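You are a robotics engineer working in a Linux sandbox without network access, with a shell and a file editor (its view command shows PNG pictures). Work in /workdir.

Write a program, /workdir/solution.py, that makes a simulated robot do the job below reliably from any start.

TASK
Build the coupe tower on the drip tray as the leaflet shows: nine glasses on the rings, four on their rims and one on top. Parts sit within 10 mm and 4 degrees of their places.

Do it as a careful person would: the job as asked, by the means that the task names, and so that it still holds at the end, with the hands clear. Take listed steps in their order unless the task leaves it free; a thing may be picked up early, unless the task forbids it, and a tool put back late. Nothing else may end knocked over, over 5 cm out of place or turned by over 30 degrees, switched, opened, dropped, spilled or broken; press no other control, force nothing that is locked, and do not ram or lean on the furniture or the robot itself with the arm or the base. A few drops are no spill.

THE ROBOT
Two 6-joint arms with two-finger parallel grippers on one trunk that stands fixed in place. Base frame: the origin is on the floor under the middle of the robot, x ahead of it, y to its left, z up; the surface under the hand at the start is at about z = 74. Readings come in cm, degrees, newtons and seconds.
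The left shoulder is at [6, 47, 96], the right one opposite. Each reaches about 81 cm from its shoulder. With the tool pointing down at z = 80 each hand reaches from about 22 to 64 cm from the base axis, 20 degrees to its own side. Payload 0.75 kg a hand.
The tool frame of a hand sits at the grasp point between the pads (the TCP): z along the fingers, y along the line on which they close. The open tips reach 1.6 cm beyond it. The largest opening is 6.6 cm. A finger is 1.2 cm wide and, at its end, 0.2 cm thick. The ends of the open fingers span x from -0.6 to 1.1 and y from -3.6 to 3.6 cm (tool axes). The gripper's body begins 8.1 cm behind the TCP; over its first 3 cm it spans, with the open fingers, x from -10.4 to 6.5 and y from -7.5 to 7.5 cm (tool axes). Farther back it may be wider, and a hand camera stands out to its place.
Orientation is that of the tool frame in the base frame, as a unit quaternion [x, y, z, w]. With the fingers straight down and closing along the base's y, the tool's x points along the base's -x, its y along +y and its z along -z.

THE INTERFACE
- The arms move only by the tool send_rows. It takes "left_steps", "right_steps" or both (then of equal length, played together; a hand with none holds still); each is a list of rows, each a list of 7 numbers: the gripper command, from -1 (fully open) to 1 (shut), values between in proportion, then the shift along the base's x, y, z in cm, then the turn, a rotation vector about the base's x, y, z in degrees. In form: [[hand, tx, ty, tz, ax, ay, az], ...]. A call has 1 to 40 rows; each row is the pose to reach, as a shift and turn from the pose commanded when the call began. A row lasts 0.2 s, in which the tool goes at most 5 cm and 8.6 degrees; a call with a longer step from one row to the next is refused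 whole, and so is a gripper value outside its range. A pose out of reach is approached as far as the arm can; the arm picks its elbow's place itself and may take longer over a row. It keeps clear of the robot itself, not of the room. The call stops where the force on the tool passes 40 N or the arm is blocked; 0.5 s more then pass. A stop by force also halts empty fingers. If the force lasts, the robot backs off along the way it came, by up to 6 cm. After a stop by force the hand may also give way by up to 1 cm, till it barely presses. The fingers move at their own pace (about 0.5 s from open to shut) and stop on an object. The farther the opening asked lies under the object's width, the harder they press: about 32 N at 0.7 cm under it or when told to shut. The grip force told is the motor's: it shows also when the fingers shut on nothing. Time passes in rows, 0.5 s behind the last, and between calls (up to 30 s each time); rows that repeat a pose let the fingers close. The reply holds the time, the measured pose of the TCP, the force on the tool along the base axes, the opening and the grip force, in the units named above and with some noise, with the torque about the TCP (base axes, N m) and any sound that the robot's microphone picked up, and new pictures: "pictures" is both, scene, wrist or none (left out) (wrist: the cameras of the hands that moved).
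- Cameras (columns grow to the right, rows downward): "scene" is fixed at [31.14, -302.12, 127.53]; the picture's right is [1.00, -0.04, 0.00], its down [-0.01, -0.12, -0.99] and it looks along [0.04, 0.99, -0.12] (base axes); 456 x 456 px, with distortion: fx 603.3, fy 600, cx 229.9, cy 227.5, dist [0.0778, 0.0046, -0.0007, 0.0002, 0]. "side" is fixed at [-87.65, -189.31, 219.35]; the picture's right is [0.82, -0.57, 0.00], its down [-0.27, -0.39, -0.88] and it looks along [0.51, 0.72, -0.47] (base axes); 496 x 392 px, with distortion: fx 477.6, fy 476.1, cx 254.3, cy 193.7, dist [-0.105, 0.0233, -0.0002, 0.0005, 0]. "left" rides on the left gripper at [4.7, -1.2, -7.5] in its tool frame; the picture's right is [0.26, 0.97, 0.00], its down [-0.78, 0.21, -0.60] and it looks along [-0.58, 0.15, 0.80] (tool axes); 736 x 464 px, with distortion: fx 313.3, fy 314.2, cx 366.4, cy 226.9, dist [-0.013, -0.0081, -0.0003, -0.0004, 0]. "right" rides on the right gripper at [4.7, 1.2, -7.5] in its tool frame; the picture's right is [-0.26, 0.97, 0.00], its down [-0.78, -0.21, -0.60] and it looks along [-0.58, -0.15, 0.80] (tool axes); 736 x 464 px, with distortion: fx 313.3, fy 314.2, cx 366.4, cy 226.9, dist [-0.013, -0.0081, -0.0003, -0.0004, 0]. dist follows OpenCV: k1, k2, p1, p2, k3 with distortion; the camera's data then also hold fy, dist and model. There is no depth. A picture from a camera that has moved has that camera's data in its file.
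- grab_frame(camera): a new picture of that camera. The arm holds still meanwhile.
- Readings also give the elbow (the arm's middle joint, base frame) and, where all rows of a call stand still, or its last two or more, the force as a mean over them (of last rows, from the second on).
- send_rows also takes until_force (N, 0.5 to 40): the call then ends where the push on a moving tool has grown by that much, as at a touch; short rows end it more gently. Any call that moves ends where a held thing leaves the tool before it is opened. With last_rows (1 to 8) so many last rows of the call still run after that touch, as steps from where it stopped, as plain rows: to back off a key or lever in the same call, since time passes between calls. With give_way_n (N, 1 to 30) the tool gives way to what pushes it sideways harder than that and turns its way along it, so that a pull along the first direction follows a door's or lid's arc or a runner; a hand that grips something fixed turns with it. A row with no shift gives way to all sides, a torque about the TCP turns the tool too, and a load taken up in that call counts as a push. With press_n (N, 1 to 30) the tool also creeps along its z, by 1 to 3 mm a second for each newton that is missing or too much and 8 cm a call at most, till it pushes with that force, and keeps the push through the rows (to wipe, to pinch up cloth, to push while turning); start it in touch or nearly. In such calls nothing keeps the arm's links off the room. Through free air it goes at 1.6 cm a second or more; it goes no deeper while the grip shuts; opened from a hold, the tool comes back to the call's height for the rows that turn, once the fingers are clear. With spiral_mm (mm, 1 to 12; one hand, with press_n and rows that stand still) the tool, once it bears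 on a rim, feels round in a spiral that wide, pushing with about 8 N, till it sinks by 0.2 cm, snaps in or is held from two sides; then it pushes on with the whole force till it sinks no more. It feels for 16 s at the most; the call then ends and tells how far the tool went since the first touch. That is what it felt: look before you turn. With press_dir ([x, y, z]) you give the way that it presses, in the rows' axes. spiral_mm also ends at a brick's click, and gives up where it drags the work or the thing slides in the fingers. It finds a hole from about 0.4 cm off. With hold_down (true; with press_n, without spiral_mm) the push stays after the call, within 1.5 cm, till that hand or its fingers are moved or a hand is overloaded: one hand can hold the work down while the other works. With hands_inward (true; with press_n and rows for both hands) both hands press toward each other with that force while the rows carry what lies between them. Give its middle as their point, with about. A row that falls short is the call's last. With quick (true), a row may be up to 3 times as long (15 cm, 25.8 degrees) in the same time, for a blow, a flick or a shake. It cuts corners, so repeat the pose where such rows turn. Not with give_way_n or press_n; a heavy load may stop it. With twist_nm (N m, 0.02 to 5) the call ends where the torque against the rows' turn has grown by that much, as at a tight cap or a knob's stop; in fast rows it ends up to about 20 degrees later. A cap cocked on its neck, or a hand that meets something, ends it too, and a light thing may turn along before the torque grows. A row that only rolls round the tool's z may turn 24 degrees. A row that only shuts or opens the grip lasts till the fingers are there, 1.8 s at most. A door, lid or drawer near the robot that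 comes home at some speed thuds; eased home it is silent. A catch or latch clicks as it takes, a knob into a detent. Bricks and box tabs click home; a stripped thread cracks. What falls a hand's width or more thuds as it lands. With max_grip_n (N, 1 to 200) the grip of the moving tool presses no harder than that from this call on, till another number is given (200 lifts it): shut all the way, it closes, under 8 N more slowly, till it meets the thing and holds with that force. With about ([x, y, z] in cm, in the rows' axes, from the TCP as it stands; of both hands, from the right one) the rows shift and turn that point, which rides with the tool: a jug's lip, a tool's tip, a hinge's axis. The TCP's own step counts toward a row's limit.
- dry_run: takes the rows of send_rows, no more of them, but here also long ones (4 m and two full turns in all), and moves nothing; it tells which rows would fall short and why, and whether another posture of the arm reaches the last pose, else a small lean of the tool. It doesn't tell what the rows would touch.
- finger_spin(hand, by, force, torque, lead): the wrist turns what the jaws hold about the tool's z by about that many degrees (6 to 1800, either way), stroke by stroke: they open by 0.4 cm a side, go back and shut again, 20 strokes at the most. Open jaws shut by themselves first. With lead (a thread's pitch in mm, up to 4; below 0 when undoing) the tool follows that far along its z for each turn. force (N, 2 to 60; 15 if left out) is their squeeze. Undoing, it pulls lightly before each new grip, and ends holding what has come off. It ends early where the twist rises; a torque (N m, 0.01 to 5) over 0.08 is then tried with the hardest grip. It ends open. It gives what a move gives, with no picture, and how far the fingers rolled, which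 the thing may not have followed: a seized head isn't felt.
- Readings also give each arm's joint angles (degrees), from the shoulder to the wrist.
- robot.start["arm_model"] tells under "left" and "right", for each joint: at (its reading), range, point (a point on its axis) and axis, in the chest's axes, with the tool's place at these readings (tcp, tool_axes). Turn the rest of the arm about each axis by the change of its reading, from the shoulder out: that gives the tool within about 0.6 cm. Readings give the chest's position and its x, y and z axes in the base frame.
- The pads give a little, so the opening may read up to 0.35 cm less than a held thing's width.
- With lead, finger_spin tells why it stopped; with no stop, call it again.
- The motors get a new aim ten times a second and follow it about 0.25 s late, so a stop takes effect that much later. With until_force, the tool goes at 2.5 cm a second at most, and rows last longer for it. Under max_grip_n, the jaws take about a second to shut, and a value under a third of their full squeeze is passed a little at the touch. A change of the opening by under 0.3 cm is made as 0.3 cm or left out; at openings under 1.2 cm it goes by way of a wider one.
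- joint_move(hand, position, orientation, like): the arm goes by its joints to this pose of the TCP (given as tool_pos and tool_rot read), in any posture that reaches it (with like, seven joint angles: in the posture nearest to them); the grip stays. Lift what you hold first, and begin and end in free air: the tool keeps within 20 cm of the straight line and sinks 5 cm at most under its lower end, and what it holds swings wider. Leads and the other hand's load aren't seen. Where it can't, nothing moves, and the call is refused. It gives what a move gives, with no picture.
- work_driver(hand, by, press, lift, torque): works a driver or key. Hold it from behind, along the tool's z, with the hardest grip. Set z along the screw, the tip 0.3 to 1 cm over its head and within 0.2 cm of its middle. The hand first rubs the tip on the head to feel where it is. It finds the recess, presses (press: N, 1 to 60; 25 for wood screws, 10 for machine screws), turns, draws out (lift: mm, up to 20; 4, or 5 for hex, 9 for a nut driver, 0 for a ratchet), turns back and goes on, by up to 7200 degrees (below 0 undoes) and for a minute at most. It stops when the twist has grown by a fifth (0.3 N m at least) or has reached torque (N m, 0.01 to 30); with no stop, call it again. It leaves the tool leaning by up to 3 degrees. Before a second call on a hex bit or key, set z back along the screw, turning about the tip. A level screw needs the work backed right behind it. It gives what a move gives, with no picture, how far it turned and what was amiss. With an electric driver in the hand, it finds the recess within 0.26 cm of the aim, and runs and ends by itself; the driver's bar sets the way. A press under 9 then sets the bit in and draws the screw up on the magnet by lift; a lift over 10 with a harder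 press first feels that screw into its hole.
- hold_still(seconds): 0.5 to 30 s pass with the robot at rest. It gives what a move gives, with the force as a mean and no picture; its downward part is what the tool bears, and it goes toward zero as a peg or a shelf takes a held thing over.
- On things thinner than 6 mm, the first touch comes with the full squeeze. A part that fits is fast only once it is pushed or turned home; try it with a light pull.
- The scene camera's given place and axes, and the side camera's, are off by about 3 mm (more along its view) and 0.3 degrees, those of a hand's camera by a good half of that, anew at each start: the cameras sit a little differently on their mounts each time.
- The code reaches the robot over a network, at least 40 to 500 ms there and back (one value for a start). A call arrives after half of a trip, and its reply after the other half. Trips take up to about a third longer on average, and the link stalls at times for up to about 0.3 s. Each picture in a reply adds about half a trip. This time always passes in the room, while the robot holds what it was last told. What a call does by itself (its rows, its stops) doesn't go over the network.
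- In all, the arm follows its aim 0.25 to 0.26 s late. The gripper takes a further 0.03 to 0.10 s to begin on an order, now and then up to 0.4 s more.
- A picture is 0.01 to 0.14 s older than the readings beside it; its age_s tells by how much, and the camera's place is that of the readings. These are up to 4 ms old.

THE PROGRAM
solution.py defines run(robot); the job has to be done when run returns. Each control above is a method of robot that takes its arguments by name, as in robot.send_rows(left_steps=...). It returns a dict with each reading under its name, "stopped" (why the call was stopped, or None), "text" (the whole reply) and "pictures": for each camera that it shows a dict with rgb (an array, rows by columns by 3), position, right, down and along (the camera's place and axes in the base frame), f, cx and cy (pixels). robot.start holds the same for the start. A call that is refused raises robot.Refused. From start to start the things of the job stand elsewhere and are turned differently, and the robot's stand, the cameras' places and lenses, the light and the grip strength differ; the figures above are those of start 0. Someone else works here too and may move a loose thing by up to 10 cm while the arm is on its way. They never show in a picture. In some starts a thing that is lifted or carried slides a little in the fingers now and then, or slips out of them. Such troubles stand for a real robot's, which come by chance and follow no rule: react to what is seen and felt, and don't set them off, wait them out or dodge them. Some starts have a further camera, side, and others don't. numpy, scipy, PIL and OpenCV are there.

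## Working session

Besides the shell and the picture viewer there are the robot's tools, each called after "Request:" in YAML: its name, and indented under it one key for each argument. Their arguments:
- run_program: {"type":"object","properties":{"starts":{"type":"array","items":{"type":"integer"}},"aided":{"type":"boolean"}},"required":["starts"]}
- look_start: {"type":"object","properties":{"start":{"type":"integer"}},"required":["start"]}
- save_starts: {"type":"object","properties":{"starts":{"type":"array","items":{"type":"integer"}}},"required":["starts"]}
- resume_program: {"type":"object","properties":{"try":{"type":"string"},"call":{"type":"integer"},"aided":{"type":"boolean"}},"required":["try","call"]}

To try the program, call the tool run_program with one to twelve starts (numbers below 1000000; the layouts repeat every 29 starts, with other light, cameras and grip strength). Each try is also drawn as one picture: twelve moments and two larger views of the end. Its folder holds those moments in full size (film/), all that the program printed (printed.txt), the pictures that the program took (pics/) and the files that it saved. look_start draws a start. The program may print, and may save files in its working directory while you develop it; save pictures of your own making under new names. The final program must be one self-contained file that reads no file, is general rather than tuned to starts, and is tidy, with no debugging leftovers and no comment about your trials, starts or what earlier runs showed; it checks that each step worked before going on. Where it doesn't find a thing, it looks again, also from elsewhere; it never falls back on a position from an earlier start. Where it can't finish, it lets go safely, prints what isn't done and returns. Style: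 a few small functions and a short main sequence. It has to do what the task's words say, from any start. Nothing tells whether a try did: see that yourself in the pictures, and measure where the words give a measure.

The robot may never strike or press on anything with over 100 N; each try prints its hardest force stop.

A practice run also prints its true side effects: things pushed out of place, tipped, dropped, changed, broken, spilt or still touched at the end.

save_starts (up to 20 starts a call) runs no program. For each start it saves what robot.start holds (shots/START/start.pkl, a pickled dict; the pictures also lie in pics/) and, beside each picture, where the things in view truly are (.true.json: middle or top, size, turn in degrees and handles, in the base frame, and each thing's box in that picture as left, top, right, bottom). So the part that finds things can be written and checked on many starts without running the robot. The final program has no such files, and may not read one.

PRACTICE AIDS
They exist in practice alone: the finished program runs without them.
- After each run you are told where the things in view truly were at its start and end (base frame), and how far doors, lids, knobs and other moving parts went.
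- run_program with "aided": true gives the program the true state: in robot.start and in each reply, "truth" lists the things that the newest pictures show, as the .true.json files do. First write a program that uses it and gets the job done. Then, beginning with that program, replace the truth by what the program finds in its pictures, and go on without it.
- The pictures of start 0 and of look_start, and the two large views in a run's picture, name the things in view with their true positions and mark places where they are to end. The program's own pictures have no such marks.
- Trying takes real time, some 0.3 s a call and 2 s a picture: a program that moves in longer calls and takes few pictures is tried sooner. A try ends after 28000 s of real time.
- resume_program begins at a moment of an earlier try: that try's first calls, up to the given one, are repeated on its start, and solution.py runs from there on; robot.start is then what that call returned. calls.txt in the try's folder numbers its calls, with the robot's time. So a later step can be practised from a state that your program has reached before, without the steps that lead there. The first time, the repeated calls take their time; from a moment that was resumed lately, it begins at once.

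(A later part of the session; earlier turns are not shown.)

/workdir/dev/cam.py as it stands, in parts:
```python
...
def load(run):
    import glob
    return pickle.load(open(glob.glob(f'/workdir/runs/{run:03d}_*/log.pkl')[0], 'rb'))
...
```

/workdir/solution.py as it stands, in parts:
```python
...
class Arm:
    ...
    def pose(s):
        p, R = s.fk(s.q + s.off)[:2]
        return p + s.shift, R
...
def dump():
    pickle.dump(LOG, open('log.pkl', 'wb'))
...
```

View /workdir/dev/v.png

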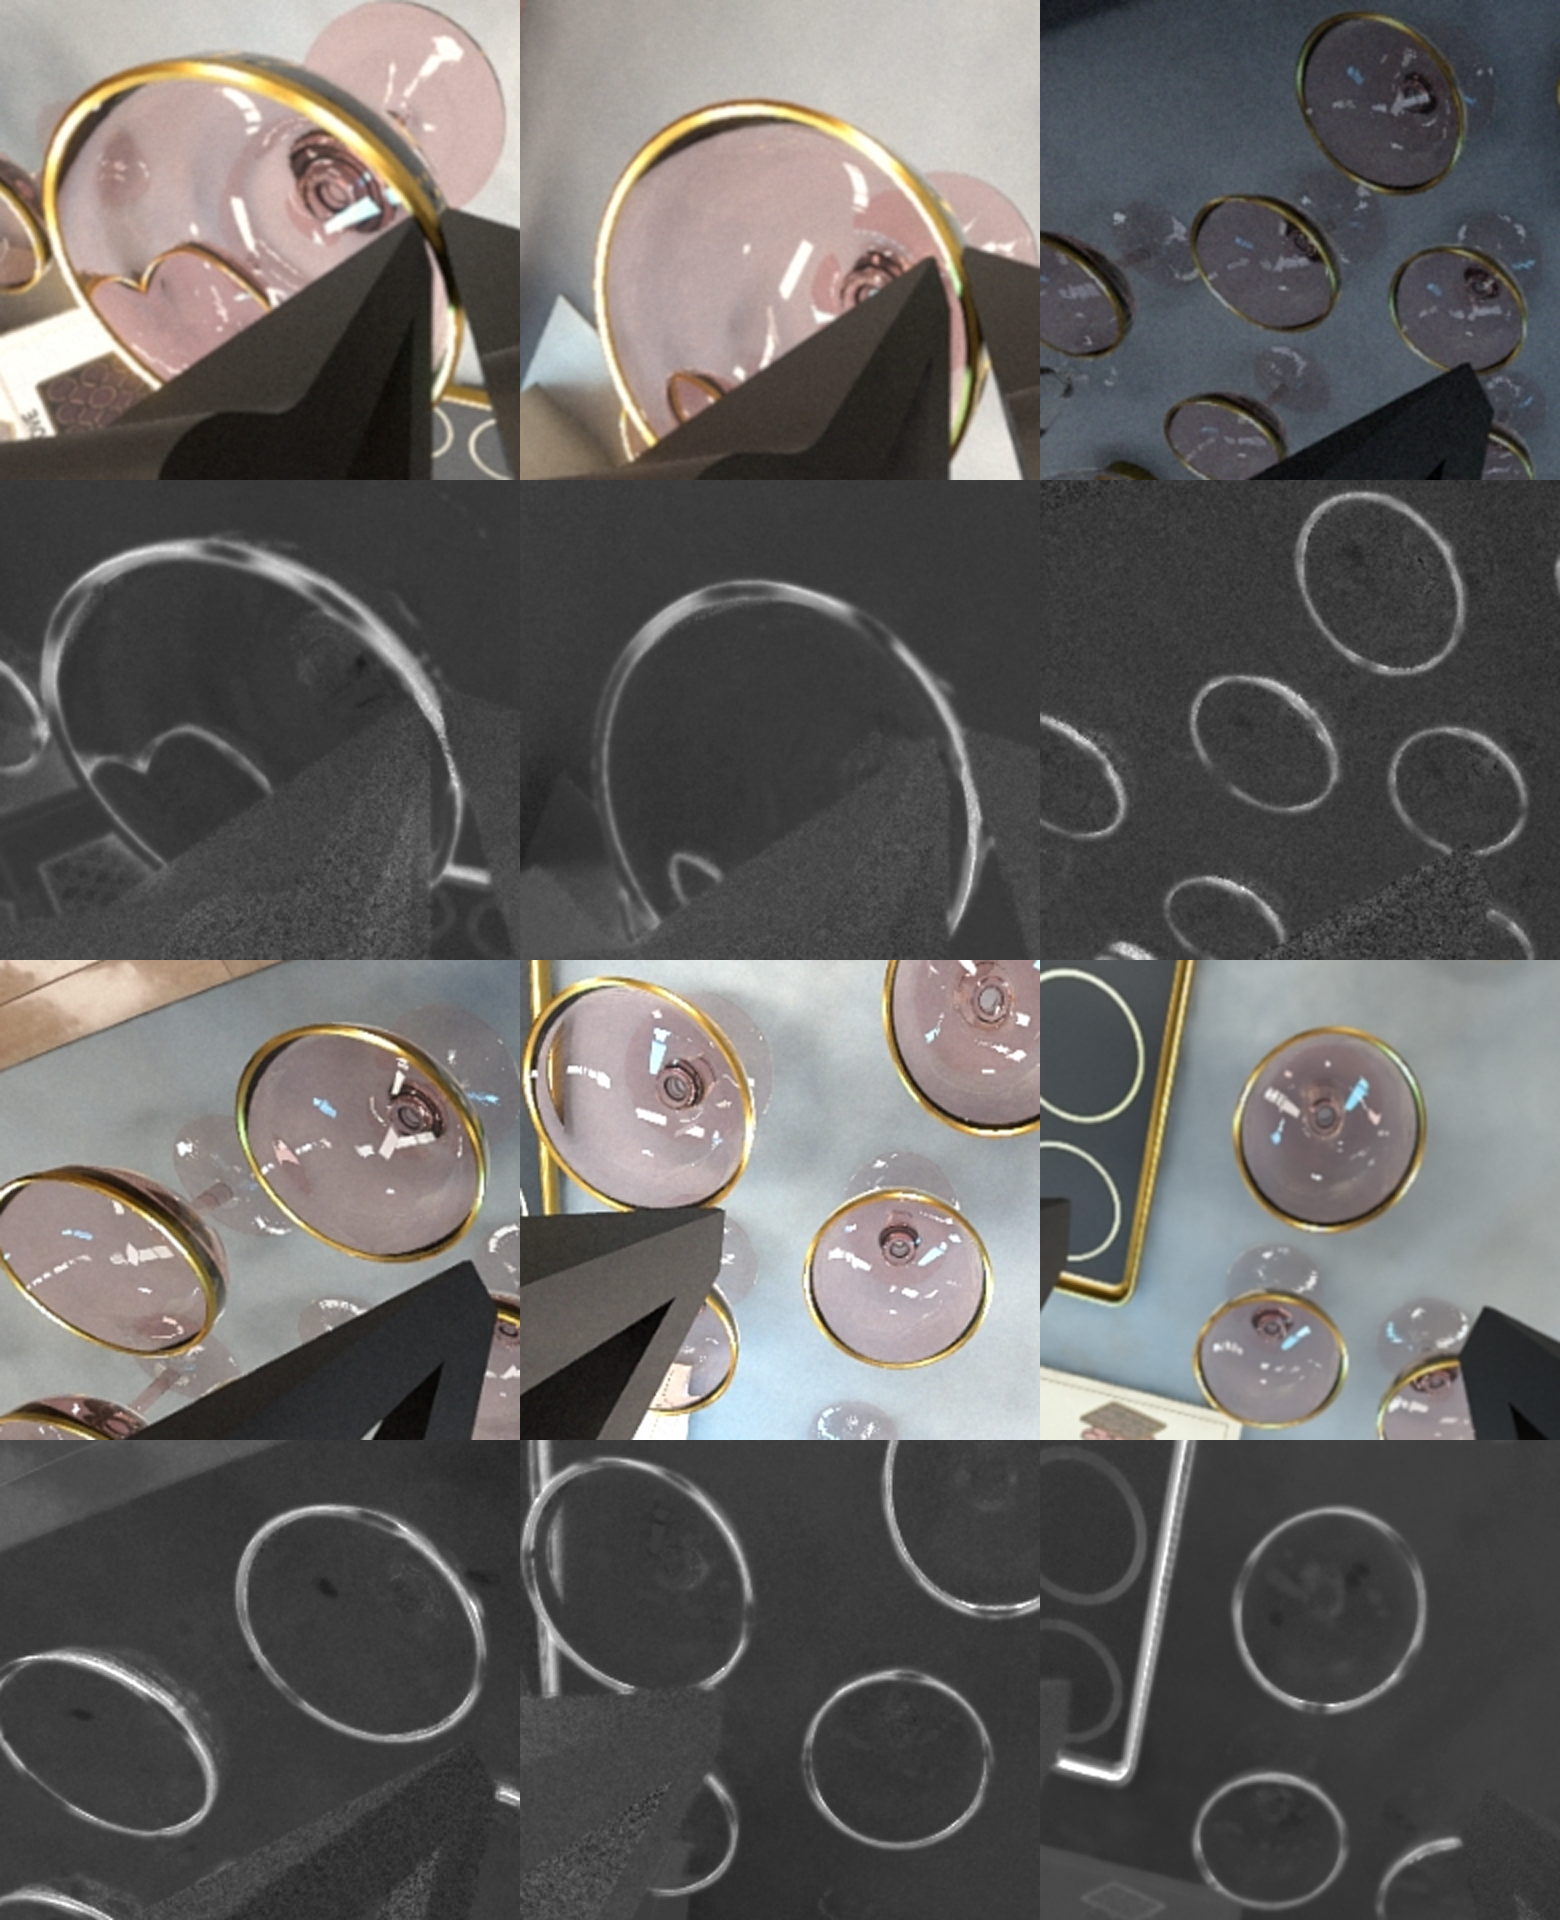

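```bash
cd /workdir
mkdir -p src; cat > src/10_head.py <<'E'
"""Builds the coupe tower on the drip tray in the leaflet's order.

Each arm first calibrates itself on the tray's rings. The coupes are found by their gold rims,
pinched by the wall of the bowl, measured in the hand, set down and looked at again.
Lengths are in cm and angles in radians unless a name or comment says otherwise.
"""
import cv2
import numpy as np
from scipy import ndimage
from scipy.optimize import least_squares
from scipy.spatial.transform import Rotation

UP = np.array([0.0, 0.0, 1.0])
DEG = np.pi / 180

# The tray and the coupes.
TABLE_Z = 74.0
MAT_Z = TABLE_Z + 0.4
RING_PITCH, RING_RADIUS = 7.7, 3.1
HEIGHT, BOWL_RADIUS, FOOT_RADIUS = 8.9, 3.7, 3.0
BAND_RADIUS, BAND_DROP = 3.58, 0.16        # middle line of the gold band
BAND_THICK, BAND_TALL = 0.12, 0.18         # its half sizes
WALL_SLOPE = 14 * DEG

# The arms.
UPPER_ARM, FOREARM, HAND = 30.594, 30.0, 20.0
UPPER_ARM_BEND = 11.31 * DEG
FULL_OPENING = 6.6


class Trouble(Exception):
    """A step did not work."""


# ---------------------------------------------------------------- geometry

def turn(vector):
    return Rotation.from_rotvec(np.array(vector, float)).as_matrix()


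def turn_between(new, old):
    return Rotation.from_matrix(new @ np.swapaxes(old, -1, -2)).as_rotvec()


def about_z(angle):
    return turn(np.multiply.outer(angle, UP))


def about_y(angle):
    return turn(np.multiply.outer(angle, [0.0, 1.0, 0.0]))


def length(vectors):
    return np.linalg.norm(vectors, axis=-1)


def unit(vectors):
    return vectors / (length(vectors)[..., None] + 1e-12)


def apply(matrices, vectors):
    return np.einsum('...ij,...j->...i', matrices, vectors)


def forward(q):
    """Tool position (from the shoulder) and axes for joint angles q[..., 6]."""
    heading = about_z(q[..., 0])
    upper, fore = heading @ about_y(q[..., 1]), heading @ about_y(q[..., 1] + q[..., 2])
    axes = fore @ about_z(q[..., 3]) @ about_y(q[..., 4]) @ about_z(q[..., 5])
    return upper[..., 2] * UPPER_ARM + fore[..., 2] * FOREARM + axes[..., 2] * HAND, axes


def inverse(position, axes):
    """Joint angles, elbow up and wrist bent down; out of reach, the elbow comes out straight."""
    wrist = position - axes[..., 2] * HAND
    heading = np.arctan2(wrist[..., 1], wrist[..., 0])
    cosine = (length(wrist) ** 2 - UPPER_ARM ** 2 - FOREARM ** 2) / (2 * UPPER_ARM * FOREARM)
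    elbow = np.arccos(np.clip(cosine, -1, 1))
    pitch = (np.arctan2(length(wrist[..., :2]), wrist[..., 2])
             - np.arctan2(FOREARM * np.sin(elbow), UPPER_ARM + FOREARM * np.cos(elbow)))
    rest = np.swapaxes(about_z(heading) @ about_y(pitch + elbow), -1, -2) @ axes
    return np.stack([heading, pitch, elbow, np.arctan2(rest[..., 1, 2], rest[..., 0, 2]),
                     np.arccos(np.clip(rest[..., 2, 2], -1, 1)),
                     np.arctan2(rest[..., 2, 1], -rest[..., 2, 0])], -1)


def joint_margin(q):
    """How far a posture is from joint limits, a straight elbow and a straight wrist."""
    low = np.array([-120, -70, 18, -125, 14, -168]) * DEG
    high = np.array([120, 78, 150, 125, 118, 168]) * DEG
    return np.minimum(q - low, high - q).min(-1)

E
cat > src/20_view.py <<'E'

# ---------------------------------------------------------------- pictures

# One finger in the tool frame, its pad at y = 0; a little larger than it is.
FINGER = np.array([[x, y, z] for z, xs, ys in ((1.65, (-0.55, 0.55), (-0.03, 0.25)),
                                               (-2.2, (-1.5, 2.1), (-0.03, 1.3)),
                                               (-3.2, (-1.7, 2.75), (-0.03, 1.6)),
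                                               (-4.4, (-1.9, 2.75), (-0.03, 1.9)),
                                               (-6.6, (-1.9, 2.0), (0.1, 2.0)))
                   for x in xs for y in ys])


class View:
    """A hand camera's picture, with the calibrated pose from which it was taken."""

    def __init__(self, picture, q, camera, tool, opening):
        self.q, self.tool = q, tool
        self.position, self.axes = camera
        self.focal = np.array([picture['f'], picture.get('fy', picture['f'])])
        self.middle = np.array([picture['cx'], picture['cy']])
        self.lens = picture.get('dist', np.zeros(5))
        rgb = cv2.GaussianBlur(np.asarray(picture['rgb'], np.float32), (0, 0), 0.7)
        self.grey = rgb.mean(2)
        self.gold = np.log((rgb[..., 1] + 12) / (rgb[..., 2] + 12))
        self.free = np.zeros(self.grey.shape, np.float32)
        self.free[2:-2, 2:-2] = 1
        for side in (1, -1):
            points = (FINGER + [0, opening / 2, 0]) * [1, side, 1]
            outline = cv2.convexHull(self.pixels(tool[0] + points @ tool[1].T).astype(np.int32))
            cv2.fillConvexPoly(self.free, outline, 0)

    def pixels(self, points):
        local = (points - self.position) @ self.axes
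        x, y = np.moveaxis(local[..., :2] / np.maximum(local[..., 2:], 0.05), -1, 0)
        k1, k2, p1, p2, k3 = self.lens
        r2 = np.minimum(x * x + y * y, 2.5)
        gain = 1 + r2 * (k1 + r2 * (k2 + r2 * k3))
        flat = np.stack([x * gain + 2 * p1 * x * y + p2 * r2 + 2 * p2 * np.minimum(x * x, r2),
                         y * gain + 2 * p2 * x * y + p1 * r2 + 2 * p1 * np.minimum(y * y, r2)], -1)
        return np.clip(flat, -30, 30) * self.focal + self.middle

    def read(self, image, pixels):
        return ndimage.map_coordinates(image, [pixels[..., 1], pixels[..., 0]], order=1)

    def sees(self, pixels):
        return self.read(self.free, pixels) > 0.99

    def plan(self, image, corner, size, cell):
        """The picture laid out on a level plane (rows along x), and where that is in view."""
        grid = np.moveaxis(np.mgrid[:size[0], :size[1], :1][..., 0], 0, -1)
        pixels = self.pixels(corner + grid * cell)
        return self.read(image, pixels), self.sees(pixels)


def circle(count):
    angles = np.arange(count) * 2 * np.pi / count
    return np.stack([np.cos(angles), np.sin(angles), 0 * angles], -1)


def ridges(image, narrow, wide):
    return cv2.GaussianBlur(image, (0, 0), narrow) - cv2.GaussianBlur(image, (0, 0), wide)


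def trace_line(view, image, points, along, half_width, reach):
    """Looks across a predicted curve for a bright line that is half_width pixels wide a side.

    Returns the line's pixels, the curve's normals, the line's contrast and which points are in view.
    """
    pixels = view.pixels(points)
    normals = unit(view.pixels(points + 0.01 * along) - pixels)[:, ::-1] * [1, -1]
    shifts = np.arange(-reach, reach + 0.01, 0.5)

    def at(across):
        return pixels[:, None] + normals[:, None] * (shifts + across[:, None])[..., None]

    inner, outer = np.maximum(half_width - 1.2, 0), half_width + 1.8
    steps = np.array([view.read(image, at(s * inner)) - view.read(image, at(s * outer)) for s in (1, -1)])
    free = view.sees(at(outer)) & view.sees(at(-outer))
    score = np.where(free, steps.mean(0), 0)
    rows, best = np.arange(len(points)), np.clip(score.argmax(1), 1, len(shifts) - 2)
    before, peak, after = (score[rows, best + k] for k in (-1, 0, 1))
    found = shifts[best] + 0.25 * (after - before) / np.maximum(2 * peak - before - after, 1e-6)
    is_peak = (peak >= np.maximum(before, after)) & free[rows, best - 1] & free[rows, best + 1]
    contrast = np.where(is_peak, steps.min(0)[rows, best], 0)
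    return pixels + normals * np.clip(found, -reach, reach)[:, None], normals, contrast, free[:, len(shifts) // 2]


def fit_curve(view, shape, pixels, normals, start, mean, spread, tolerance):
    """Robust fit of shape(parameters) to traced pixels under a Gaussian prior.

    Returns the parameters, each pixel's miss and the information that the pixels give.
    """
    def misses(x):
        return ((view.pixels(shape(x)) - pixels) * normals).sum(1)

    x = np.array(start, float)
    for _ in range(5):
        miss = misses(x)
        slopes = np.stack([(misses(x + 1e-4 * e) - miss) / 1e-4 for e in np.eye(len(x))], 1)
        weights = 1 / (tolerance ** 2 + miss ** 2) ** 2 * tolerance ** 2
        information = slopes.T @ (slopes * weights[:, None])
        x -= np.linalg.solve(information + np.diag(spread ** -2.0),
                             slopes.T @ (weights * miss) + (x - mean) / spread ** 2)
    return x, misses(x), information


# ---------------------------------------------------------------- the tray

RING_MIDDLES = np.array([[i, j, 0.0] for i in (-1, 0, 1) for j in (-1, 0, 1)]) * RING_PITCH


def search_tray(view, around, span):
    """The likeliest place and turn of the nine rings within span of a point."""
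    cell, half = 0.2, 60
    size = int(2 * span / cell) + 2 * half + 1
    corner = np.array([*(around[:2] - span - half * cell), MAT_Z])
    plan, seen = view.plan(view.grey, corner, (size, size), cell)
    lines = np.clip(ridges(np.log(plan + 15), 0.8, 2.5), -0.1, 0.1) * ndimage.binary_erosion(seen, iterations=4)
    lines = cv2.GaussianBlur(lines.astype(np.float32), (0, 0), 1.0)
    rings = (RING_MIDDLES[:, None] + RING_RADIUS * circle(100)).reshape(-1, 3)
    best = (-np.inf, None)
    for yaw in np.arange(-45, 45, 2.5) * DEG:
        for scale in (0.94, 0.97, 1.0, 1.03, 1.06):
            cells = np.rint(rings @ about_z(yaw).T * scale / cell).astype(int) + half + 20
            pattern = np.zeros((2 * half + 41,) * 2, np.float32)
            pattern[cells[:, 0], cells[:, 1]] = 1
            score = cv2.filter2D(lines, -1, pattern / pattern.sum(), borderType=cv2.BORDER_CONSTANT)[half:-half, half:-half]
            if score.max() > best[0]:
                where = np.array([*np.unravel_index(score.argmax(), score.shape), -half]) + half
                best = (score.max(), (corner + where * cell, about_z(yaw), scale))
    return best[1]


def fit_tray(view, middle, axes, scale=1.0, reaches=(9, 6, 4, 2.5, 2)):
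    """The tray's pose as this view has it: middle, axes, information and each ring's traced share."""
    count = 48
    outward = np.tile(circle(count), (9, 1))
    rings = np.repeat(RING_MIDDLES, count, 0) + RING_RADIUS * outward
    middle = view.position + (middle - view.position) / scale
    image, x = np.log(view.grey + 15), np.zeros(6)
    spread = np.array([2, 2, 2, 0.06, 0.06, 0.1])

    def placed(x, points):
        return middle + x[:3] + points @ (turn(x[3:]) @ axes).T

    for reach in reaches:
        pixels, normals, contrast, _ = trace_line(view, image, placed(x, rings), np.cross(UP, outward) @ axes.T,
                                                  np.full(len(rings), 1.2), reach)
        good = contrast > 0.12
        x, miss, information = fit_curve(view, lambda x: placed(x, rings[good]), pixels[good], normals[good],
                                         x, 0, spread, max(0.4, reach / 4))
    good[good] = np.abs(miss) < 0.7
    return middle + x[:3], turn(x[3:]) @ axes, information, good.reshape(9, count).mean(1)

E
cat > src/40_arm.py <<'E'

# ---------------------------------------------------------------- the arms

# Expected size of an arm's errors: joint offsets, shoulder shift, camera shift and turn, sag, stand tilt.
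ERROR_SPREAD = np.r_[np.full(6, 3 * DEG), np.full(3, 1.5), np.full(3, 0.15), np.full(3, 0.25 * DEG),
                     np.full(3, 0.5 * DEG), np.full(2, 0.2 * DEG)]
# Half the lag that friction leaves between each joint and its command.
USUAL_PLAY = np.array([0.15, 1.15, 0.42, 0.25, 0.15, 0.2]) * DEG


def joint_errors(q, errors):
    """What has to be added to the joints' readings: fixed offsets and the sag under the arm's weight."""
    fore = np.sin(q[..., 1] + q[..., 2])
    loads = [0 * fore, np.sin(q[..., 1]) + 0.6 * fore, fore, 0 * fore, np.sin(q[..., 1] + q[..., 2] + q[..., 4]), 0 * fore]
    return errors[:6] + np.stack(loads, -1) * [0, errors[15], errors[16], 0, errors[17], 0]


class Arm:
    """One arm, moved in true coordinates: its errors and its joints' friction are allowed for."""

    def __init__(self, robot, name):
        self.robot, self.name = robot, name
        self.side = 1 if name == 'left' else -1
        self.shoulder = np.array(robot.start['arm_model'][name]['point'][1]) + np.round(robot.start['chest position'], 1)
        self.errors, self.sightings = np.zeros(len(ERROR_SPREAD)), []
        self.take(robot.start)
        position, axes = self.read_pose
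        camera, camera_axes = self.camera_as_read(robot.start['pictures'][name])
        self.mount = axes.T @ (camera - position), axes.T @ camera_axes
        self.opening = FULL_OPENING
        self.play = np.stack([np.zeros(6), USUAL_PLAY], 1)
        self.play_cov = np.array([np.diag([0.3 * DEG, 0.4 * b]) ** 2 for b in USUAL_PLAY])
        self.command, self.slack = self.q, np.zeros(6)

    def take(self, reply):
        self.read_pose = (np.array(reply[self.name + '_tool_pos']),
                          Rotation.from_quat(reply[self.name + '_tool_rot']).as_matrix())
        self.q = inverse(self.read_pose[0] - self.shoulder, self.read_pose[1])
        self.width = reply[self.name + '_width']

    @staticmethod
    def camera_as_read(picture):
        axes = np.column_stack([picture['right'], picture['down'], picture['along']])
        return np.array(picture['position'], float), Rotation.from_matrix(axes).as_matrix()

    def tool(self, q=None, errors=None):
        """The true pose of the tool at these joint readings."""
        q, errors = self.q if q is None else q, self.errors if errors is None else errors
        position, axes = forward(q + joint_errors(q, errors))
        stand = turn([*errors[18:20], 0])
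        return self.shoulder + errors[6:9] + position @ stand.T, stand @ axes

    def camera(self, q, errors):
        position, axes = self.tool(q, errors)
        return position + axes @ (self.mount[0] + errors[9:12]), axes @ turn(errors[12:15]) @ self.mount[1]

    def joints(self, position, axes):
        """The joint readings at which the tool truly has this pose."""
        stand = turn([*self.errors[18:20], 0])
        q = inverse((position - self.shoulder - self.errors[6:9]) @ stand, stand.T @ axes)
        return q - joint_errors(q - self.errors[:6], self.errors)

    def look(self):
        picture = self.robot.grab_frame(camera=self.name)['pictures'][self.name]
        camera, camera_axes = self.camera_as_read(picture)
        axes = camera_axes @ self.mount[1].T
        q = inverse(camera - axes @ self.mount[0] - self.shoulder, axes)
        return View(picture, q, self.camera(q, self.errors), self.tool(q), self.width)

    def calibrate(self, view, seen, information, tray):
        """Takes in a view in which the tray, whose pose is known, was seen at another."""
        blur = np.diag(np.r_[np.full(3, 0.03), np.full(3, 0.06 * DEG)] ** 2)
        weight = np.linalg.cholesky(np.linalg.inv(np.linalg.inv(information) + blur)).T
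        self.sightings.append((view.q, view.axes.T @ (seen[0] - view.position), view.axes.T @ seen[1], *tray, weight))
        q, local, local_axes, middles, tray_axes, weights = map(np.array, zip(*self.sightings))

        def misses(errors):
            position, axes = self.camera(q, errors)
            miss = np.c_[position + apply(axes, local) - middles, turn_between(axes @ local_axes, tray_axes)]
            return np.r_[apply(weights, miss).ravel(), errors / ERROR_SPREAD]

        self.errors = least_squares(misses, self.errors, x_scale=ERROR_SPREAD, loss='soft_l1', f_scale=3).x

    def resync(self):
        """Makes the commanded pose known by commanding the present one outright."""
        position, axes = self.read_pose
        self.command, self.slack = self.q, np.zeros(6)
        try:
            self.take(self.robot.joint_move(hand=self.name, position=position.tolist(),
                                            orientation=Rotation.from_matrix(axes).as_quat().tolist()))
        except self.robot.Refused:
            self.play_cov[:, 0, 0] += DEG ** 2

    def send(self, commands):
        """Plays joint commands as rows, one each."""
        position, axes = forward(self.command)
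        positions, all_axes = forward(np.array(commands))
        rows = np.c_[np.full(len(commands), 1 - 2 * self.opening / FULL_OPENING), positions - position,
                     turn_between(all_axes, axes) / DEG]
        reply = self.robot.send_rows(**{self.name + '_steps': rows.tolist()})
        self.command = commands[-1]
        self.take(reply)
        if reply['stopped']:
            self.resync()
            raise Trouble(f'the {self.name} arm stopped: {reply["stopped"]}')

    def follow(self, path, pace=3.0):
        """Goes through joint postures at pace cm a row, each command leading its joint by the play."""
        start, commands = self.q, [self.command]
        for old, new in zip([self.q, *path], path):
            for q0, q1 in zip(*(lambda qs: (qs[:-1], qs[1:]))(np.linspace(old, new, row_count(old, new, pace) + 1))):
                self.slack = np.clip(self.slack + (q1 - q0) / (0.1 * DEG), -1, 1)
                command = q1 + self.play[:, 0] + self.play[:, 1] * self.slack
                commands += list(np.linspace(commands[-1], command, row_count(commands[-1], command, 4.4) + 1)[1:])
        commands = commands[1:] + commands[-1:]
        for first in range(0, len(commands), 40):
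            self.send(commands[first:first + 40])
        self.learn_play(np.abs(self.q - start).max())

    def learn_play(self, travel):
        """A small Kalman filter for each joint: command - reading = offset + play * slack."""
        for i, (slack, cov) in enumerate(zip(self.slack, self.play_cov)):
            cov += np.diag([0.03 * DEG + 0.01 * travel, USUAL_PLAY[i] * (0.02 + 0.1 * travel)]) ** 2
            h = np.array([1, slack])
            gain = cov @ h / (h @ cov @ h + (0.06 * DEG) ** 2)
            self.play[i] += gain * (self.command[i] - self.q[i] - h @ self.play[i])
            cov -= np.outer(gain, h @ cov)
        self.play[:, 1] = np.clip(self.play[:, 1], 0.3 * USUAL_PLAY, 2 * USUAL_PLAY)

    def line(self, position, axes, pace=2.0):
        """Moves the tool straight to a pose."""
        start, start_axes = self.tool()
        shares = np.linspace(0, 1, 2 + int(length(position - start) / 2))[1:, None]
        self.follow(self.joints(start + shares * (position - start),
                                turn(shares * turn_between(axes, start_axes)) @ start_axes), pace)

    def fingers(self, opening):
        self.opening = opening
        self.send([self.command] * 3)


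def row_count(q0, q1, pace):
    """How many rows a move between two postures takes at pace cm and 1.7 * pace degrees a row."""
    positions, axes = forward(np.linspace(q0, q1, 5))
    longest = max(length(np.diff(positions, axis=0)).max(), length(turn_between(axes[1:], axes[:-1])).max() / DEG / 1.7)
    return max(1, int(np.ceil(4 * longest / pace)))

E
cat > src/50_survey.py <<'E'

# ---------------------------------------------------------------- looking round

def posture_to_see(arm, point, height, swing=0.0, roll=0.0, lean=0.0):
    """A posture whose camera, about height above a point, has it in the part clear of the fingers."""
    toward = point - arm.shoulder
    heading = np.arctan2(toward[1], toward[0]) + swing
    leans, pulls = (a.ravel() for a in np.meshgrid(np.arange(-20, 51, 5) * DEG, np.arange(0, 21, 2.0)))
    axes = about_z(heading) @ about_y(np.pi - leans) @ about_z(roll)
    ray = axes @ arm.mount[1] @ unit(np.array([0, -0.33, 1]))
    position = point + ray * height / ray[:, 2:] - axes @ arm.mount[0] - pulls[:, None] * unit(toward * [1, 1, 0])
    q = arm.joints(position, axes)
    cost = np.abs(leans - lean) / DEG + 3 * pulls + 50 * np.maximum(10 - joint_margin(q) / DEG, 0)
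    return q[cost.argmin()]


def rise(arm, z):
    """Lifts the tool straight up to z, drawing it in as far as its reach asks."""
    position, axes = arm.tool()
    if position[2] < z - 1:
        inward = unit((arm.shoulder - position) * [1, 1, 0])
        goals = [*position[:2], z] + np.arange(0, 20, 1.0)[:, None] * inward
        arm.line(goals[np.argmax(arm.joints(goals, axes)[:, 2] > 22 * DEG)], axes, 3.0)


def park(arm):
    """Draws the arm back, high over its own side of the table."""
    arm.follow([np.array([-15 * arm.side, -2, 88, 0, 85, 0]) * DEG], 4.0)


def find_tray(arm):
    """Looks over the table till all nine rings are seen; returns the tray's middle and axes."""
    spots = [np.array([x, y, MAT_Z]) for x, y in ((45, 0), (55, 0), (35, 0), (45, 18), (45, -18), (60, 15), (60, -15))]
    for spot in spots:
        for _ in range(3):
            arm.follow([posture_to_see(arm, spot, 32, lean=10 * DEG)], 4.0)
            view = arm.look()
            middle, axes, _, shares = fit_tray(view, *search_tray(view, spot, 22))
            if shares.min() > 0.4:
                return np.array([*middle[:2], MAT_Z]), about_z(np.arctan2(axes[1, 0], axes[0, 0]))
            if shares.mean() < 0.25:
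                break
            spot = np.array([*middle[:2], MAT_Z])
    raise Trouble('the drip tray was not found')


def calibrate(arm, tray):
    """Views the empty tray from many postures, from which the arm learns its errors."""
    views = [(32, 0, 0, 10), (28, 20, 50, 15), (21, -15, 95, 25), (30, 10, 130, 10), (20, 25, 80, 35), (25, -25, 20, 30),
             (20, 10, -40, 10), (30, -20, -90, 25), (21, 20, -130, 30), (24, 0, -80, 10)]
    for height, swing, roll, lean in views:
        arm.follow([posture_to_see(arm, tray[0], height, swing * DEG, roll * DEG, lean * DEG)], 4.0)
        view = arm.look()
        guess = search_tray(view, tray[0], 3.5) if len(arm.sightings) < 3 else tray
        middle, axes, information, shares = fit_tray(view, *guess)
        if shares.sum() > 3:
            arm.calibrate(view, (middle, axes), information, tray)
    if len(arm.sightings) < 6:
        raise Trouble(f'the {arm.name} arm did not see the rings often enough')

E
cat > dev/harness.py <<'E'

# ---- dev harness
import pickle, time
LOG = []
def note(kind, **k):
    LOG.append(dict(kind=kind, **k))
class Spy:
    def __init__(s, robot):
        s._r = robot; s.start = robot.start; s.Refused = robot.Refused; s.n = 0; s.truth = {}; s.clock = 0
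    def __getattr__(s, name):
        f = getattr(s._r, name)
        def call(**k):
            r = f(**k); s.n += 1; s.last = r; s.clock = r.get('clock', s.clock)
            return r
        return call
_look, _follow, _fingers = Arm.look, Arm.follow, Arm.fingers
def _caller():
    import sys
    f = sys._getframe(2); out = []
    while f and len(out) < 3:
        out.append(f.f_code.co_name); f = f.f_back
    return out
def look(s):
    v = _look(s); r = s.robot.last; pic = dict(r['pictures'][s.name])
    pic['rgb'] = cv2.imencode('.png', pic['rgb'])[1]
    v.index = len(LOG)
    note('look', arm=s.name, n=s.robot.n, pic=pic, q=v.q, camera=(v.position, v.axes), tool=v.tool, width=s.width, truth=r.get('truth'), errors=s.errors.copy(), mount=s.mount, shoulder=s.shoulder, by=_caller(), clock=s.robot.clock)
    return v
def follow(s, path, *a, **k):
    q0 = s.q; play = s.play.copy(); c0 = s.command
    try:
        return _follow(s, path, *a, **k)
    finally:
        note('move', arm=s.name, n=s.robot.n, q0=q0, c0=c0, path=np.array(path), q=s.q, command=s.command, slack=s.slack, play=play, err=s.tool()[0] - s.tool(path[-1])[0], tool=s.tool(), width=s.width, text=s.robot.last['text'], stopped=s.robot.last['stopped'], by=_caller(), clock=s.robot.clock)
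def fingers(s, *a, **k):
    try:
        return _fingers(s, *a, **k)
    finally:
        note('fingers', arm=s.name, n=s.robot.n, q=s.q, tool=s.tool(), width=s.width, text=s.robot.last['text'], by=_caller(), clock=s.robot.clock)
Arm.look, Arm.follow, Arm.fingers = look, follow, fingers
_run = run
def run(robot):
    t = time.process_time()
    try:
        _run(Spy(robot))
    finally:
        note('end', cpu=time.process_time() - t, start={k: v for k, v in robot.start.items() if k != 'pictures'})
        pickle.dump(LOG, open('log.pkl', 'wb'))
E
cat > dev/e5.py <<'E'
def run(robot):
    arms = [Arm(robot, n) for n in ('left', 'right')]
    for arm in arms:
        arm.resync(); rise(arm, 102); park(arm)
    tray = find_tray(arms[0])
    print('tray', tray[0].round(2), np.degrees(turn_between(tray[1], np.eye(3))).round(1))
    note('tray', tray=tray)
    for arm in arms:
        calibrate(arm, tray)
        print(arm.name, len(arm.sightings), (arm.errors / np.r_[[DEG]*6,[1]*6,[DEG]*8]).round(2))
        for x, y in ((-8, 24), (8, 24), (22, 28), (18, 42), (4, 40), (-10, 40)):
            arm.follow([posture_to_see(arm, tray[0] + [x, y * arm.side, HEIGHT], 24)], 4.0)
            arm.look()
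        park(arm)
E
cat src/10_head.py src/20_view.py src/40_arm.py src/50_survey.py dev/e5.py dev/harness.py > solution.py
cat > dev/t0.py <<'E'
import sys,pickle; sys.path.insert(0,'.')
from solution import *
np.set_printoptions(precision=2,suppress=True,linewidth=200)
class R: pass
for s in (10,3,19,22):
    r=R(); r.start=pickle.load(open(f'shots/{s}/start.pkl','rb'))
    for n in('left','right'):
        a=Arm(r,n); print(s,n,a.q/DEG,r.start[n+'_joint angles'],a.tool(np.array([-15 * a.side, -2, 88, 0, 85, 0]) * DEG)[0])
        if s==22:
          for tr in ([53.5,2,74.4],[38.5,-3,74.4]):
            for height, swing, roll, lean in [(32, 0, 0, 10), (28, 20, 50, 15), (21, -15, 95, 25), (30, 10, 130, 10), (20, 25, 80, 35), (25, -25, 20, 30),(20, 10, -40, 10), (30, -20, -90, 25), (21, 20, -130, 30), (24, 0, -80, 10)]:
                q=posture_to_see(a,np.array(tr),height,swing*DEG,roll*DEG,lean*DEG); print('   ',(q/DEG).round(0),a.tool(q)[0].round(0))
E
python3 dev/t0.py
```

```text
10 left [-40.41  19.33  84.34  -0.04  76.9  -40.4 ] [40.4, 8.1, 0.0, 95.5, 0.1, 77.0, 40.3] [ 36.9   38.72 108.91]
10 right [52.96 33.52 63.    0.09 84.12 52.84] [52.9, 22.3, 0.0, 74.3, 0.1, 84.1, 52.8] [ 36.9  -38.72 108.91]
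3 left [-49.99  17.35  68.65  -0.04  94.48 -49.99] [50.0, 6.2, 0.0, 79.8, 0.0, 94.6, 50.0] [ 36.9   38.72 108.91]
3 right [60.87 31.3  50.8   0.02 98.57 60.65] [60.9, 20.1, 0.0, 62.1, 0.0, 98.6, 60.7] [ 36.9  -38.72 108.91]
19 left [-16.89  22.96  79.48   0.02  78.28 -16.9 ] [16.9, 11.8, 0.0, 90.7, 0.0, 78.3, 16.9] [ 36.9   38.72 108.91]
19 right [-27.89  14.78  88.45  -0.1   78.92 -27.87] [-27.9, 3.5, 0.0, 99.8, -0.1, 78.8, -27.9] [ 36.9  -38.72 108.91]
22 left [45.08 -5.11 95.06  0.08 91.76 44.96] [-45.1, -16.4, 0.0, 106.4, -0.1, 91.7, -45.0] [ 36.9   38.72 108.91]
    [-45.  43.  44.   0.  82.  -2.] [ 44.   8. 100.]
    [-46.  41.  57.   6.  69.  26.] [45.  9. 96.]
    [-36.  49.  59. -12.  49. 124.] [52. 10. 89.]
    [-41.  47.  46.   3.  67. 122.] [51.  9. 97.]
    [-53.  34.  88.  36.  34.  20.] [43. 10. 89.]
    [-24.  25.  87. -27.  49.  79.] [47. 21. 95.]
    [-47.  59.  40.   4.  66. -55.] [48.  3. 88.]
    [-43.  36.  66. -11.  56. -65.] [45.  7. 97.]
    [ -48.   63.   36.    9.   63. -157.] [50.  2. 87.]
    [-47.  59.  34.   1.  72. -84.] [48.  2. 91.]
    [-59.  30.  66.   0.  74.  -2.] [ 31.   5. 100.]
    [-60.  29.  75.   7.  62.  25.] [32.  6. 96.]
    [-48.  38.  78. -15.  42. 128.] [39.  5. 89.]
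    [-53.  51.  37.   1.  82. 124.] [41.  1. 97.]
    [-67.  25. 102.  42.  30.  12.] [30.  7. 89.]
    [-35.  16. 100. -30.  47.  85.] [36. 17. 95.]
    [-60.  52.  53.   2.  65. -54.] [35. -2. 87.]
    [-56.  25.  82. -11.  50. -63.] [31.  4. 97.]
    [-69.  36.  92.  52.  26. 156.] [31.  1. 87.]
    [-60.  52.  47.   1.  71. -84.] [34. -3. 91.]
22 right [42.08 25.4  76.48 -0.11 78.68 41.99] [42.1, 14.2, 0.0, 87.7, 0.0, 78.8, 42.0] [ 36.9  -38.72 108.91]
    [48. 39. 52. -1. 75.  2.] [ 42.  -7. 100.]
    [46. 53. 36.  5. 77. 29.] [46. -3. 96.]
    [ 52.  59.  42. -11.  56. 120.] [48.  1. 88.]
    [ 46.  51.  41.   5.  63. 119.] [48. -1. 96.]
    [39. 45. 71. 30. 37. 28.] [48. -6. 88.]
    [ 65.  36.  70. -25.  54.  75.] [35. -1. 95.]
    [ 43.  64.  29.   4.  72. -54.] [51. -4. 88.]
    [ 48.  33.  68. -11.  57. -64.] [45. -9. 98.]
    [ 31.  43.  79.  53.  30. 154.] [ 52. -10.  89.]
    [ 42.  51.  48.   2.  62. -84.] [50. -6. 92.]
    [56. 21. 79. -0. 70.  2.] [ 31. -11. 100.]
    [53. 23. 84.  6. 59. 27.] [32. -9. 96.]
    [ 61.  33.  89. -16.  36. 129.] [33. -5. 88.]
    [ 56.  43.  51.   1.  76. 122.] [36. -2. 96.]
    [ 44.  24. 107.  46.  27.   7.] [ 34. -12.  88.]
    [ 80.  14. 102. -31.  48.  89.] [21. -8. 95.]
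    [ 51.  40.  73.   3.  57. -54.] [37. -7. 88.]
    [ 56.   8. 101. -13.  48. -61.] [ 31. -15.  98.]
    [ 37.  26. 105.  59.  27. 144.] [ 38. -13.  88.]
    [ 50.  37.  71.   1.  62. -84.] [38. -8. 91.]
```

```bash
cd /workdir; python3 - <<'E'
s=open('src/50_survey.py').read()
s=s.replace("""(21, -15, 95, 25), (30, 10, 130, 10), (20, 25, 80, 35), (25, -25, 20, 30),
             (20, 10, -40, 10), (30, -20, -90, 25), (21, 20, -130, 30), (24, 0, -80, 10)]""","""(23, -15, 95, 25), (32, 10, 130, 10), (23, 25, 80, 35), (25, -25, 20, 30),
             (23, 10, -40, 10), (34, -20, -90, 25), (24, 15, -100, 30), (26, 0, -80, 10)]""")
open('src/50_survey.py','w').write(s)
E
cat src/10_head.py src/20_view.py src/40_arm.py src/50_survey.py dev/e5.py dev/harness.py > solution.py
```

```text
(no output)
```

Request:
run_program:
  starts: [3,19,22]
  aided: true

```text
start 3: the program ran to its end; ended at 118 s after 74 calls; force stops 0; side effects: none; picture: runs/008_start3/film.png
truly, at the start (base frame, cm): coupe middle [24.6, 19.8, 78.4], turned 74.0 degrees; coupe middle [35.8, 20.5, 78.4], turned 69.0 degrees; coupe middle [47.8, 17.0, 78.4], turned 89.0 degrees; coupe middle [46.0, 38.8, 78.4], turned 3.0 degrees; coupe middle [48.1, 26.9, 78.4], turned 80.0 degrees; coupe middle [60.4, 31.6, 78.4], turned 78.0 degrees; coupe middle [32.3, 34.0, 78.4], turned 117.0 degrees; coupe middle [25.2, -21.8, 78.4], turned 72.0 degrees; coupe middle [35.3, -22.5, 78.4], turned 92.0 degrees; coupe middle [46.1, -26.1, 78.4], turned -70.0 degrees; coupe middle [30.7, -31.7, 78.4], turned 90.0 degrees; coupe middle [40.9, -41.8, 78.4], turned 6.0 degrees; coupe middle [65.3, -34.5, 78.4], turned 116.0 degrees; coupe middle [29.7, -45.1, 78.4], turned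 45.0 degrees; drip tray middle [38.5, -3.0, 74.8], turned -90.0 degrees; tower leaflet middle [65.8, -2.6, 87.3], turned -97.0 degrees
truly, at the end (base frame, cm): coupe middle [24.6, 19.8, 78.4], turned 74.0 degrees; coupe middle [35.8, 20.5, 78.4], turned 69.0 degrees; coupe middle [47.8, 17.0, 78.4], turned 89.0 degrees; coupe middle [46.0, 38.8, 78.4], turned 3.0 degrees; coupe middle [48.1, 26.9, 78.4], turned 80.0 degrees; coupe middle [60.4, 31.6, 78.4], turned 78.0 degrees; coupe middle [32.3, 34.0, 78.4], turned 117.0 degrees; coupe middle [25.2, -21.8, 78.4], turned 72.0 degrees; coupe middle [35.3, -22.5, 78.4], turned 92.0 degrees; coupe middle [46.1, -26.1, 78.4], turned -70.0 degrees; coupe middle [30.7, -31.7, 78.4], turned 90.0 degrees; coupe middle [40.9, -41.8, 78.4], turned 6.0 degrees; coupe middle [65.3, -34.5, 78.4], turned 116.0 degrees; coupe middle [29.7, -45.1, 78.4], turned 45.0 degrees; absinthe glass middle [36.2, -57.5, 79.0], turned 90.0 degrees; absinthe glass middle [26.7, -57.5, 79.0], turned 90.0 degrees
tray [38.51 -3.86 74.4 ] [ 0.   0.  -2.1]
left 10 [-1.88 -0.06  0.1  -0.9   0.92 -1.75  2.3   0.4  -0.27  0.11  0.13  0.16
 -0.09 -0.16 -0.05  0.02  0.02  0.05 -0.   -0.08]
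right 10 [-1.59 -0.41  0.58 -1.67  1.18 -1.97 -0.87  0.45  0.12  0.07  0.02 -0.09
 -0.05  0.03 -0.01 -0.1   0.15 -0.08 -0.18  0.2 ]

start 19: the program ran to its end; ended at 105 s after 74 calls; force stops 0; side effects: none; picture: runs/008_start19/film.png
truly, at the start (base frame, cm): coupe middle [36.4, 26.1, 78.4], turned 85.0 degrees; coupe middle [47.3, 26.0, 78.4], turned 87.0 degrees; coupe middle [56.5, 26.5, 78.4], turned 90.0 degrees; coupe middle [41.3, 36.7, 78.4], turned 91.0 degrees; coupe middle [51.2, 36.0, 78.4], turned 91.0 degrees; coupe middle [66.1, 36.8, 78.4], turned 96.0 degrees; coupe middle [46.5, 46.5, 78.4], turned 93.0 degrees; coupe middle [58.8, -36.5, 78.4], turned 179.0 degrees; coupe middle [41.0, -12.7, 78.4], turned 92.0 degrees; coupe middle [56.0, -11.8, 78.4], turned 79.0 degrees; coupe middle [36.9, -23.1, 78.4], turned 105.0 degrees; coupe middle [49.9, -23.2, 78.4], turned 68.0 degrees; coupe middle [63.4, -26.5, 78.4], turned 97.0 degrees; coupe middle [41.1, -37.0, 78.4], turned -136.0 degrees; absinthe glass middle [35.5, -57.0, 79.0], turned 90.0 degrees; absinthe glass middle [45.0, -57.0, 79.0], turned 90.0 degrees
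truly, at the end (base frame, cm): coupe middle [36.4, 26.1, 78.4], turned 85.0 degrees; coupe middle [47.3, 26.0, 78.4], turned 87.0 degrees; coupe middle [56.5, 26.5, 78.4], turned 90.0 degrees; coupe middle [41.3, 36.7, 78.4], turned 91.0 degrees; coupe middle [51.2, 36.0, 78.4], turned 91.0 degrees; coupe middle [66.1, 36.8, 78.4], turned 96.0 degrees; coupe middle [46.5, 46.5, 78.4], turned 93.0 degrees; coupe middle [58.8, -36.5, 78.4], turned 179.0 degrees; coupe middle [41.0, -12.7, 78.4], turned 92.0 degrees; coupe middle [56.0, -11.8, 78.4], turned 79.0 degrees; coupe middle [36.9, -23.1, 78.4], turned 105.0 degrees; coupe middle [49.9, -23.2, 78.4], turned 68.0 degrees; coupe middle [63.4, -26.5, 78.4], turned 97.0 degrees; coupe middle [41.1, -37.0, 78.4], turned -136.0 degrees; absinthe glass middle [36.7, -47.5, 79.0], turned 90.0 degrees; absinthe glass middle [46.2, -47.5, 79.0], turned 90.0 degrees
tray [48.42  7.33 74.4 ] [ 0.   0.  -1.2]
left 10 [-1.21  0.02  0.02  0.08 -0.93 -1.25  0.41  1.27 -0.21 -0.08 -0.13 -0.17
 -0.14 -0.05  0.03  0.03 -0.03 -0.03  0.1  -0.04]
right 10 [-1.45  0.03  0.04  0.95  0.03  1.01 -1.18  1.1   0.06  0.35  0.04 -0.15
  0.09  0.14  0.01 -0.05  0.11  0.01 -0.02 -0.04]

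start 22: the program ran to its end; ended at 92 s after 73 calls; force stops 0; side effects: none; picture: runs/008_start22/film.png
truly, at the start (base frame, cm): coupe middle [38.4, 20.0, 78.4], turned 87.0 degrees; coupe middle [53.1, 20.4, 78.4], turned 79.0 degrees; coupe middle [68.6, 38.8, 78.4], turned 149.0 degrees; coupe middle [42.9, 31.3, 78.4], turned 90.0 degrees; coupe middle [54.9, 30.9, 78.4], turned 76.0 degrees; coupe middle [71.4, 18.4, 78.4], turned 4.0 degrees; coupe middle [42.5, 42.8, 78.4], turned -123.0 degrees; coupe middle [38.4, -16.7, 78.4], turned 84.0 degrees; coupe middle [51.1, -16.7, 78.4], turned 79.0 degrees; coupe middle [53.1, -43.4, 78.4], turned -163.0 degrees; coupe middle [44.4, -28.0, 78.4], turned 66.0 degrees; coupe middle [68.2, -38.8, 78.4], turned -82.0 degrees; coupe middle [41.4, -41.9, 78.4], turned 83.0 degrees; coupe middle [55.7, -29.0, 78.4], turned 89.0 degrees; drip tray middle [53.5, 2.0, 74.8], turned -90.0 degrees; absinthe glass middle [41.7, -52.5, 79.0], turned 90.0 degrees
truly, at the end (base frame, cm): coupe middle [38.4, 20.0, 78.4], turned 87.0 degrees; coupe middle [53.1, 20.4, 78.4], turned 79.0 degrees; coupe middle [68.6, 38.8, 78.4], turned 149.0 degrees; coupe middle [42.9, 31.3, 78.4], turned 90.0 degrees; coupe middle [54.9, 30.9, 78.4], turned 76.0 degrees; coupe middle [71.4, 18.4, 78.4], turned 4.0 degrees; coupe middle [42.5, 42.8, 78.4], turned -123.0 degrees; coupe middle [38.4, -16.7, 78.4], turned 84.0 degrees; coupe middle [51.1, -16.7, 78.4], turned 79.0 degrees; coupe middle [53.1, -43.4, 78.4], turned -163.0 degrees; coupe middle [44.4, -28.0, 78.4], turned 66.0 degrees; coupe middle [68.2, -38.8, 78.4], turned -82.0 degrees; coupe middle [41.4, -41.9, 78.4], turned 83.0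 degrees; coupe middle [55.7, -29.0, 78.4], turned 89.0 degrees; absinthe glass middle [41.7, -52.5, 79.0], turned 90.0 degrees; absinthe glass middle [51.2, -52.5, 79.0], turned 90.0 degrees
tray [53.82  0.5  74.4 ] [0.  0.  0.4]
left 10 [ 0.17 -0.04 -0.26 -0.08  2.33  0.25  0.84 -1.61 -0.27  0.09  0.15  0.07
 -0.2   0.01 -0.04 -0.02  0.13  0.07  0.    0.14]
right 10 [-0.13  0.22 -0.16  1.28  1.37 -3.42  1.12 -1.95  0.01 -0.18  0.16  0.04
  0.08 -0.07 -0.07 -0.05  0.19  0.1  -0.03 -0.14]
```

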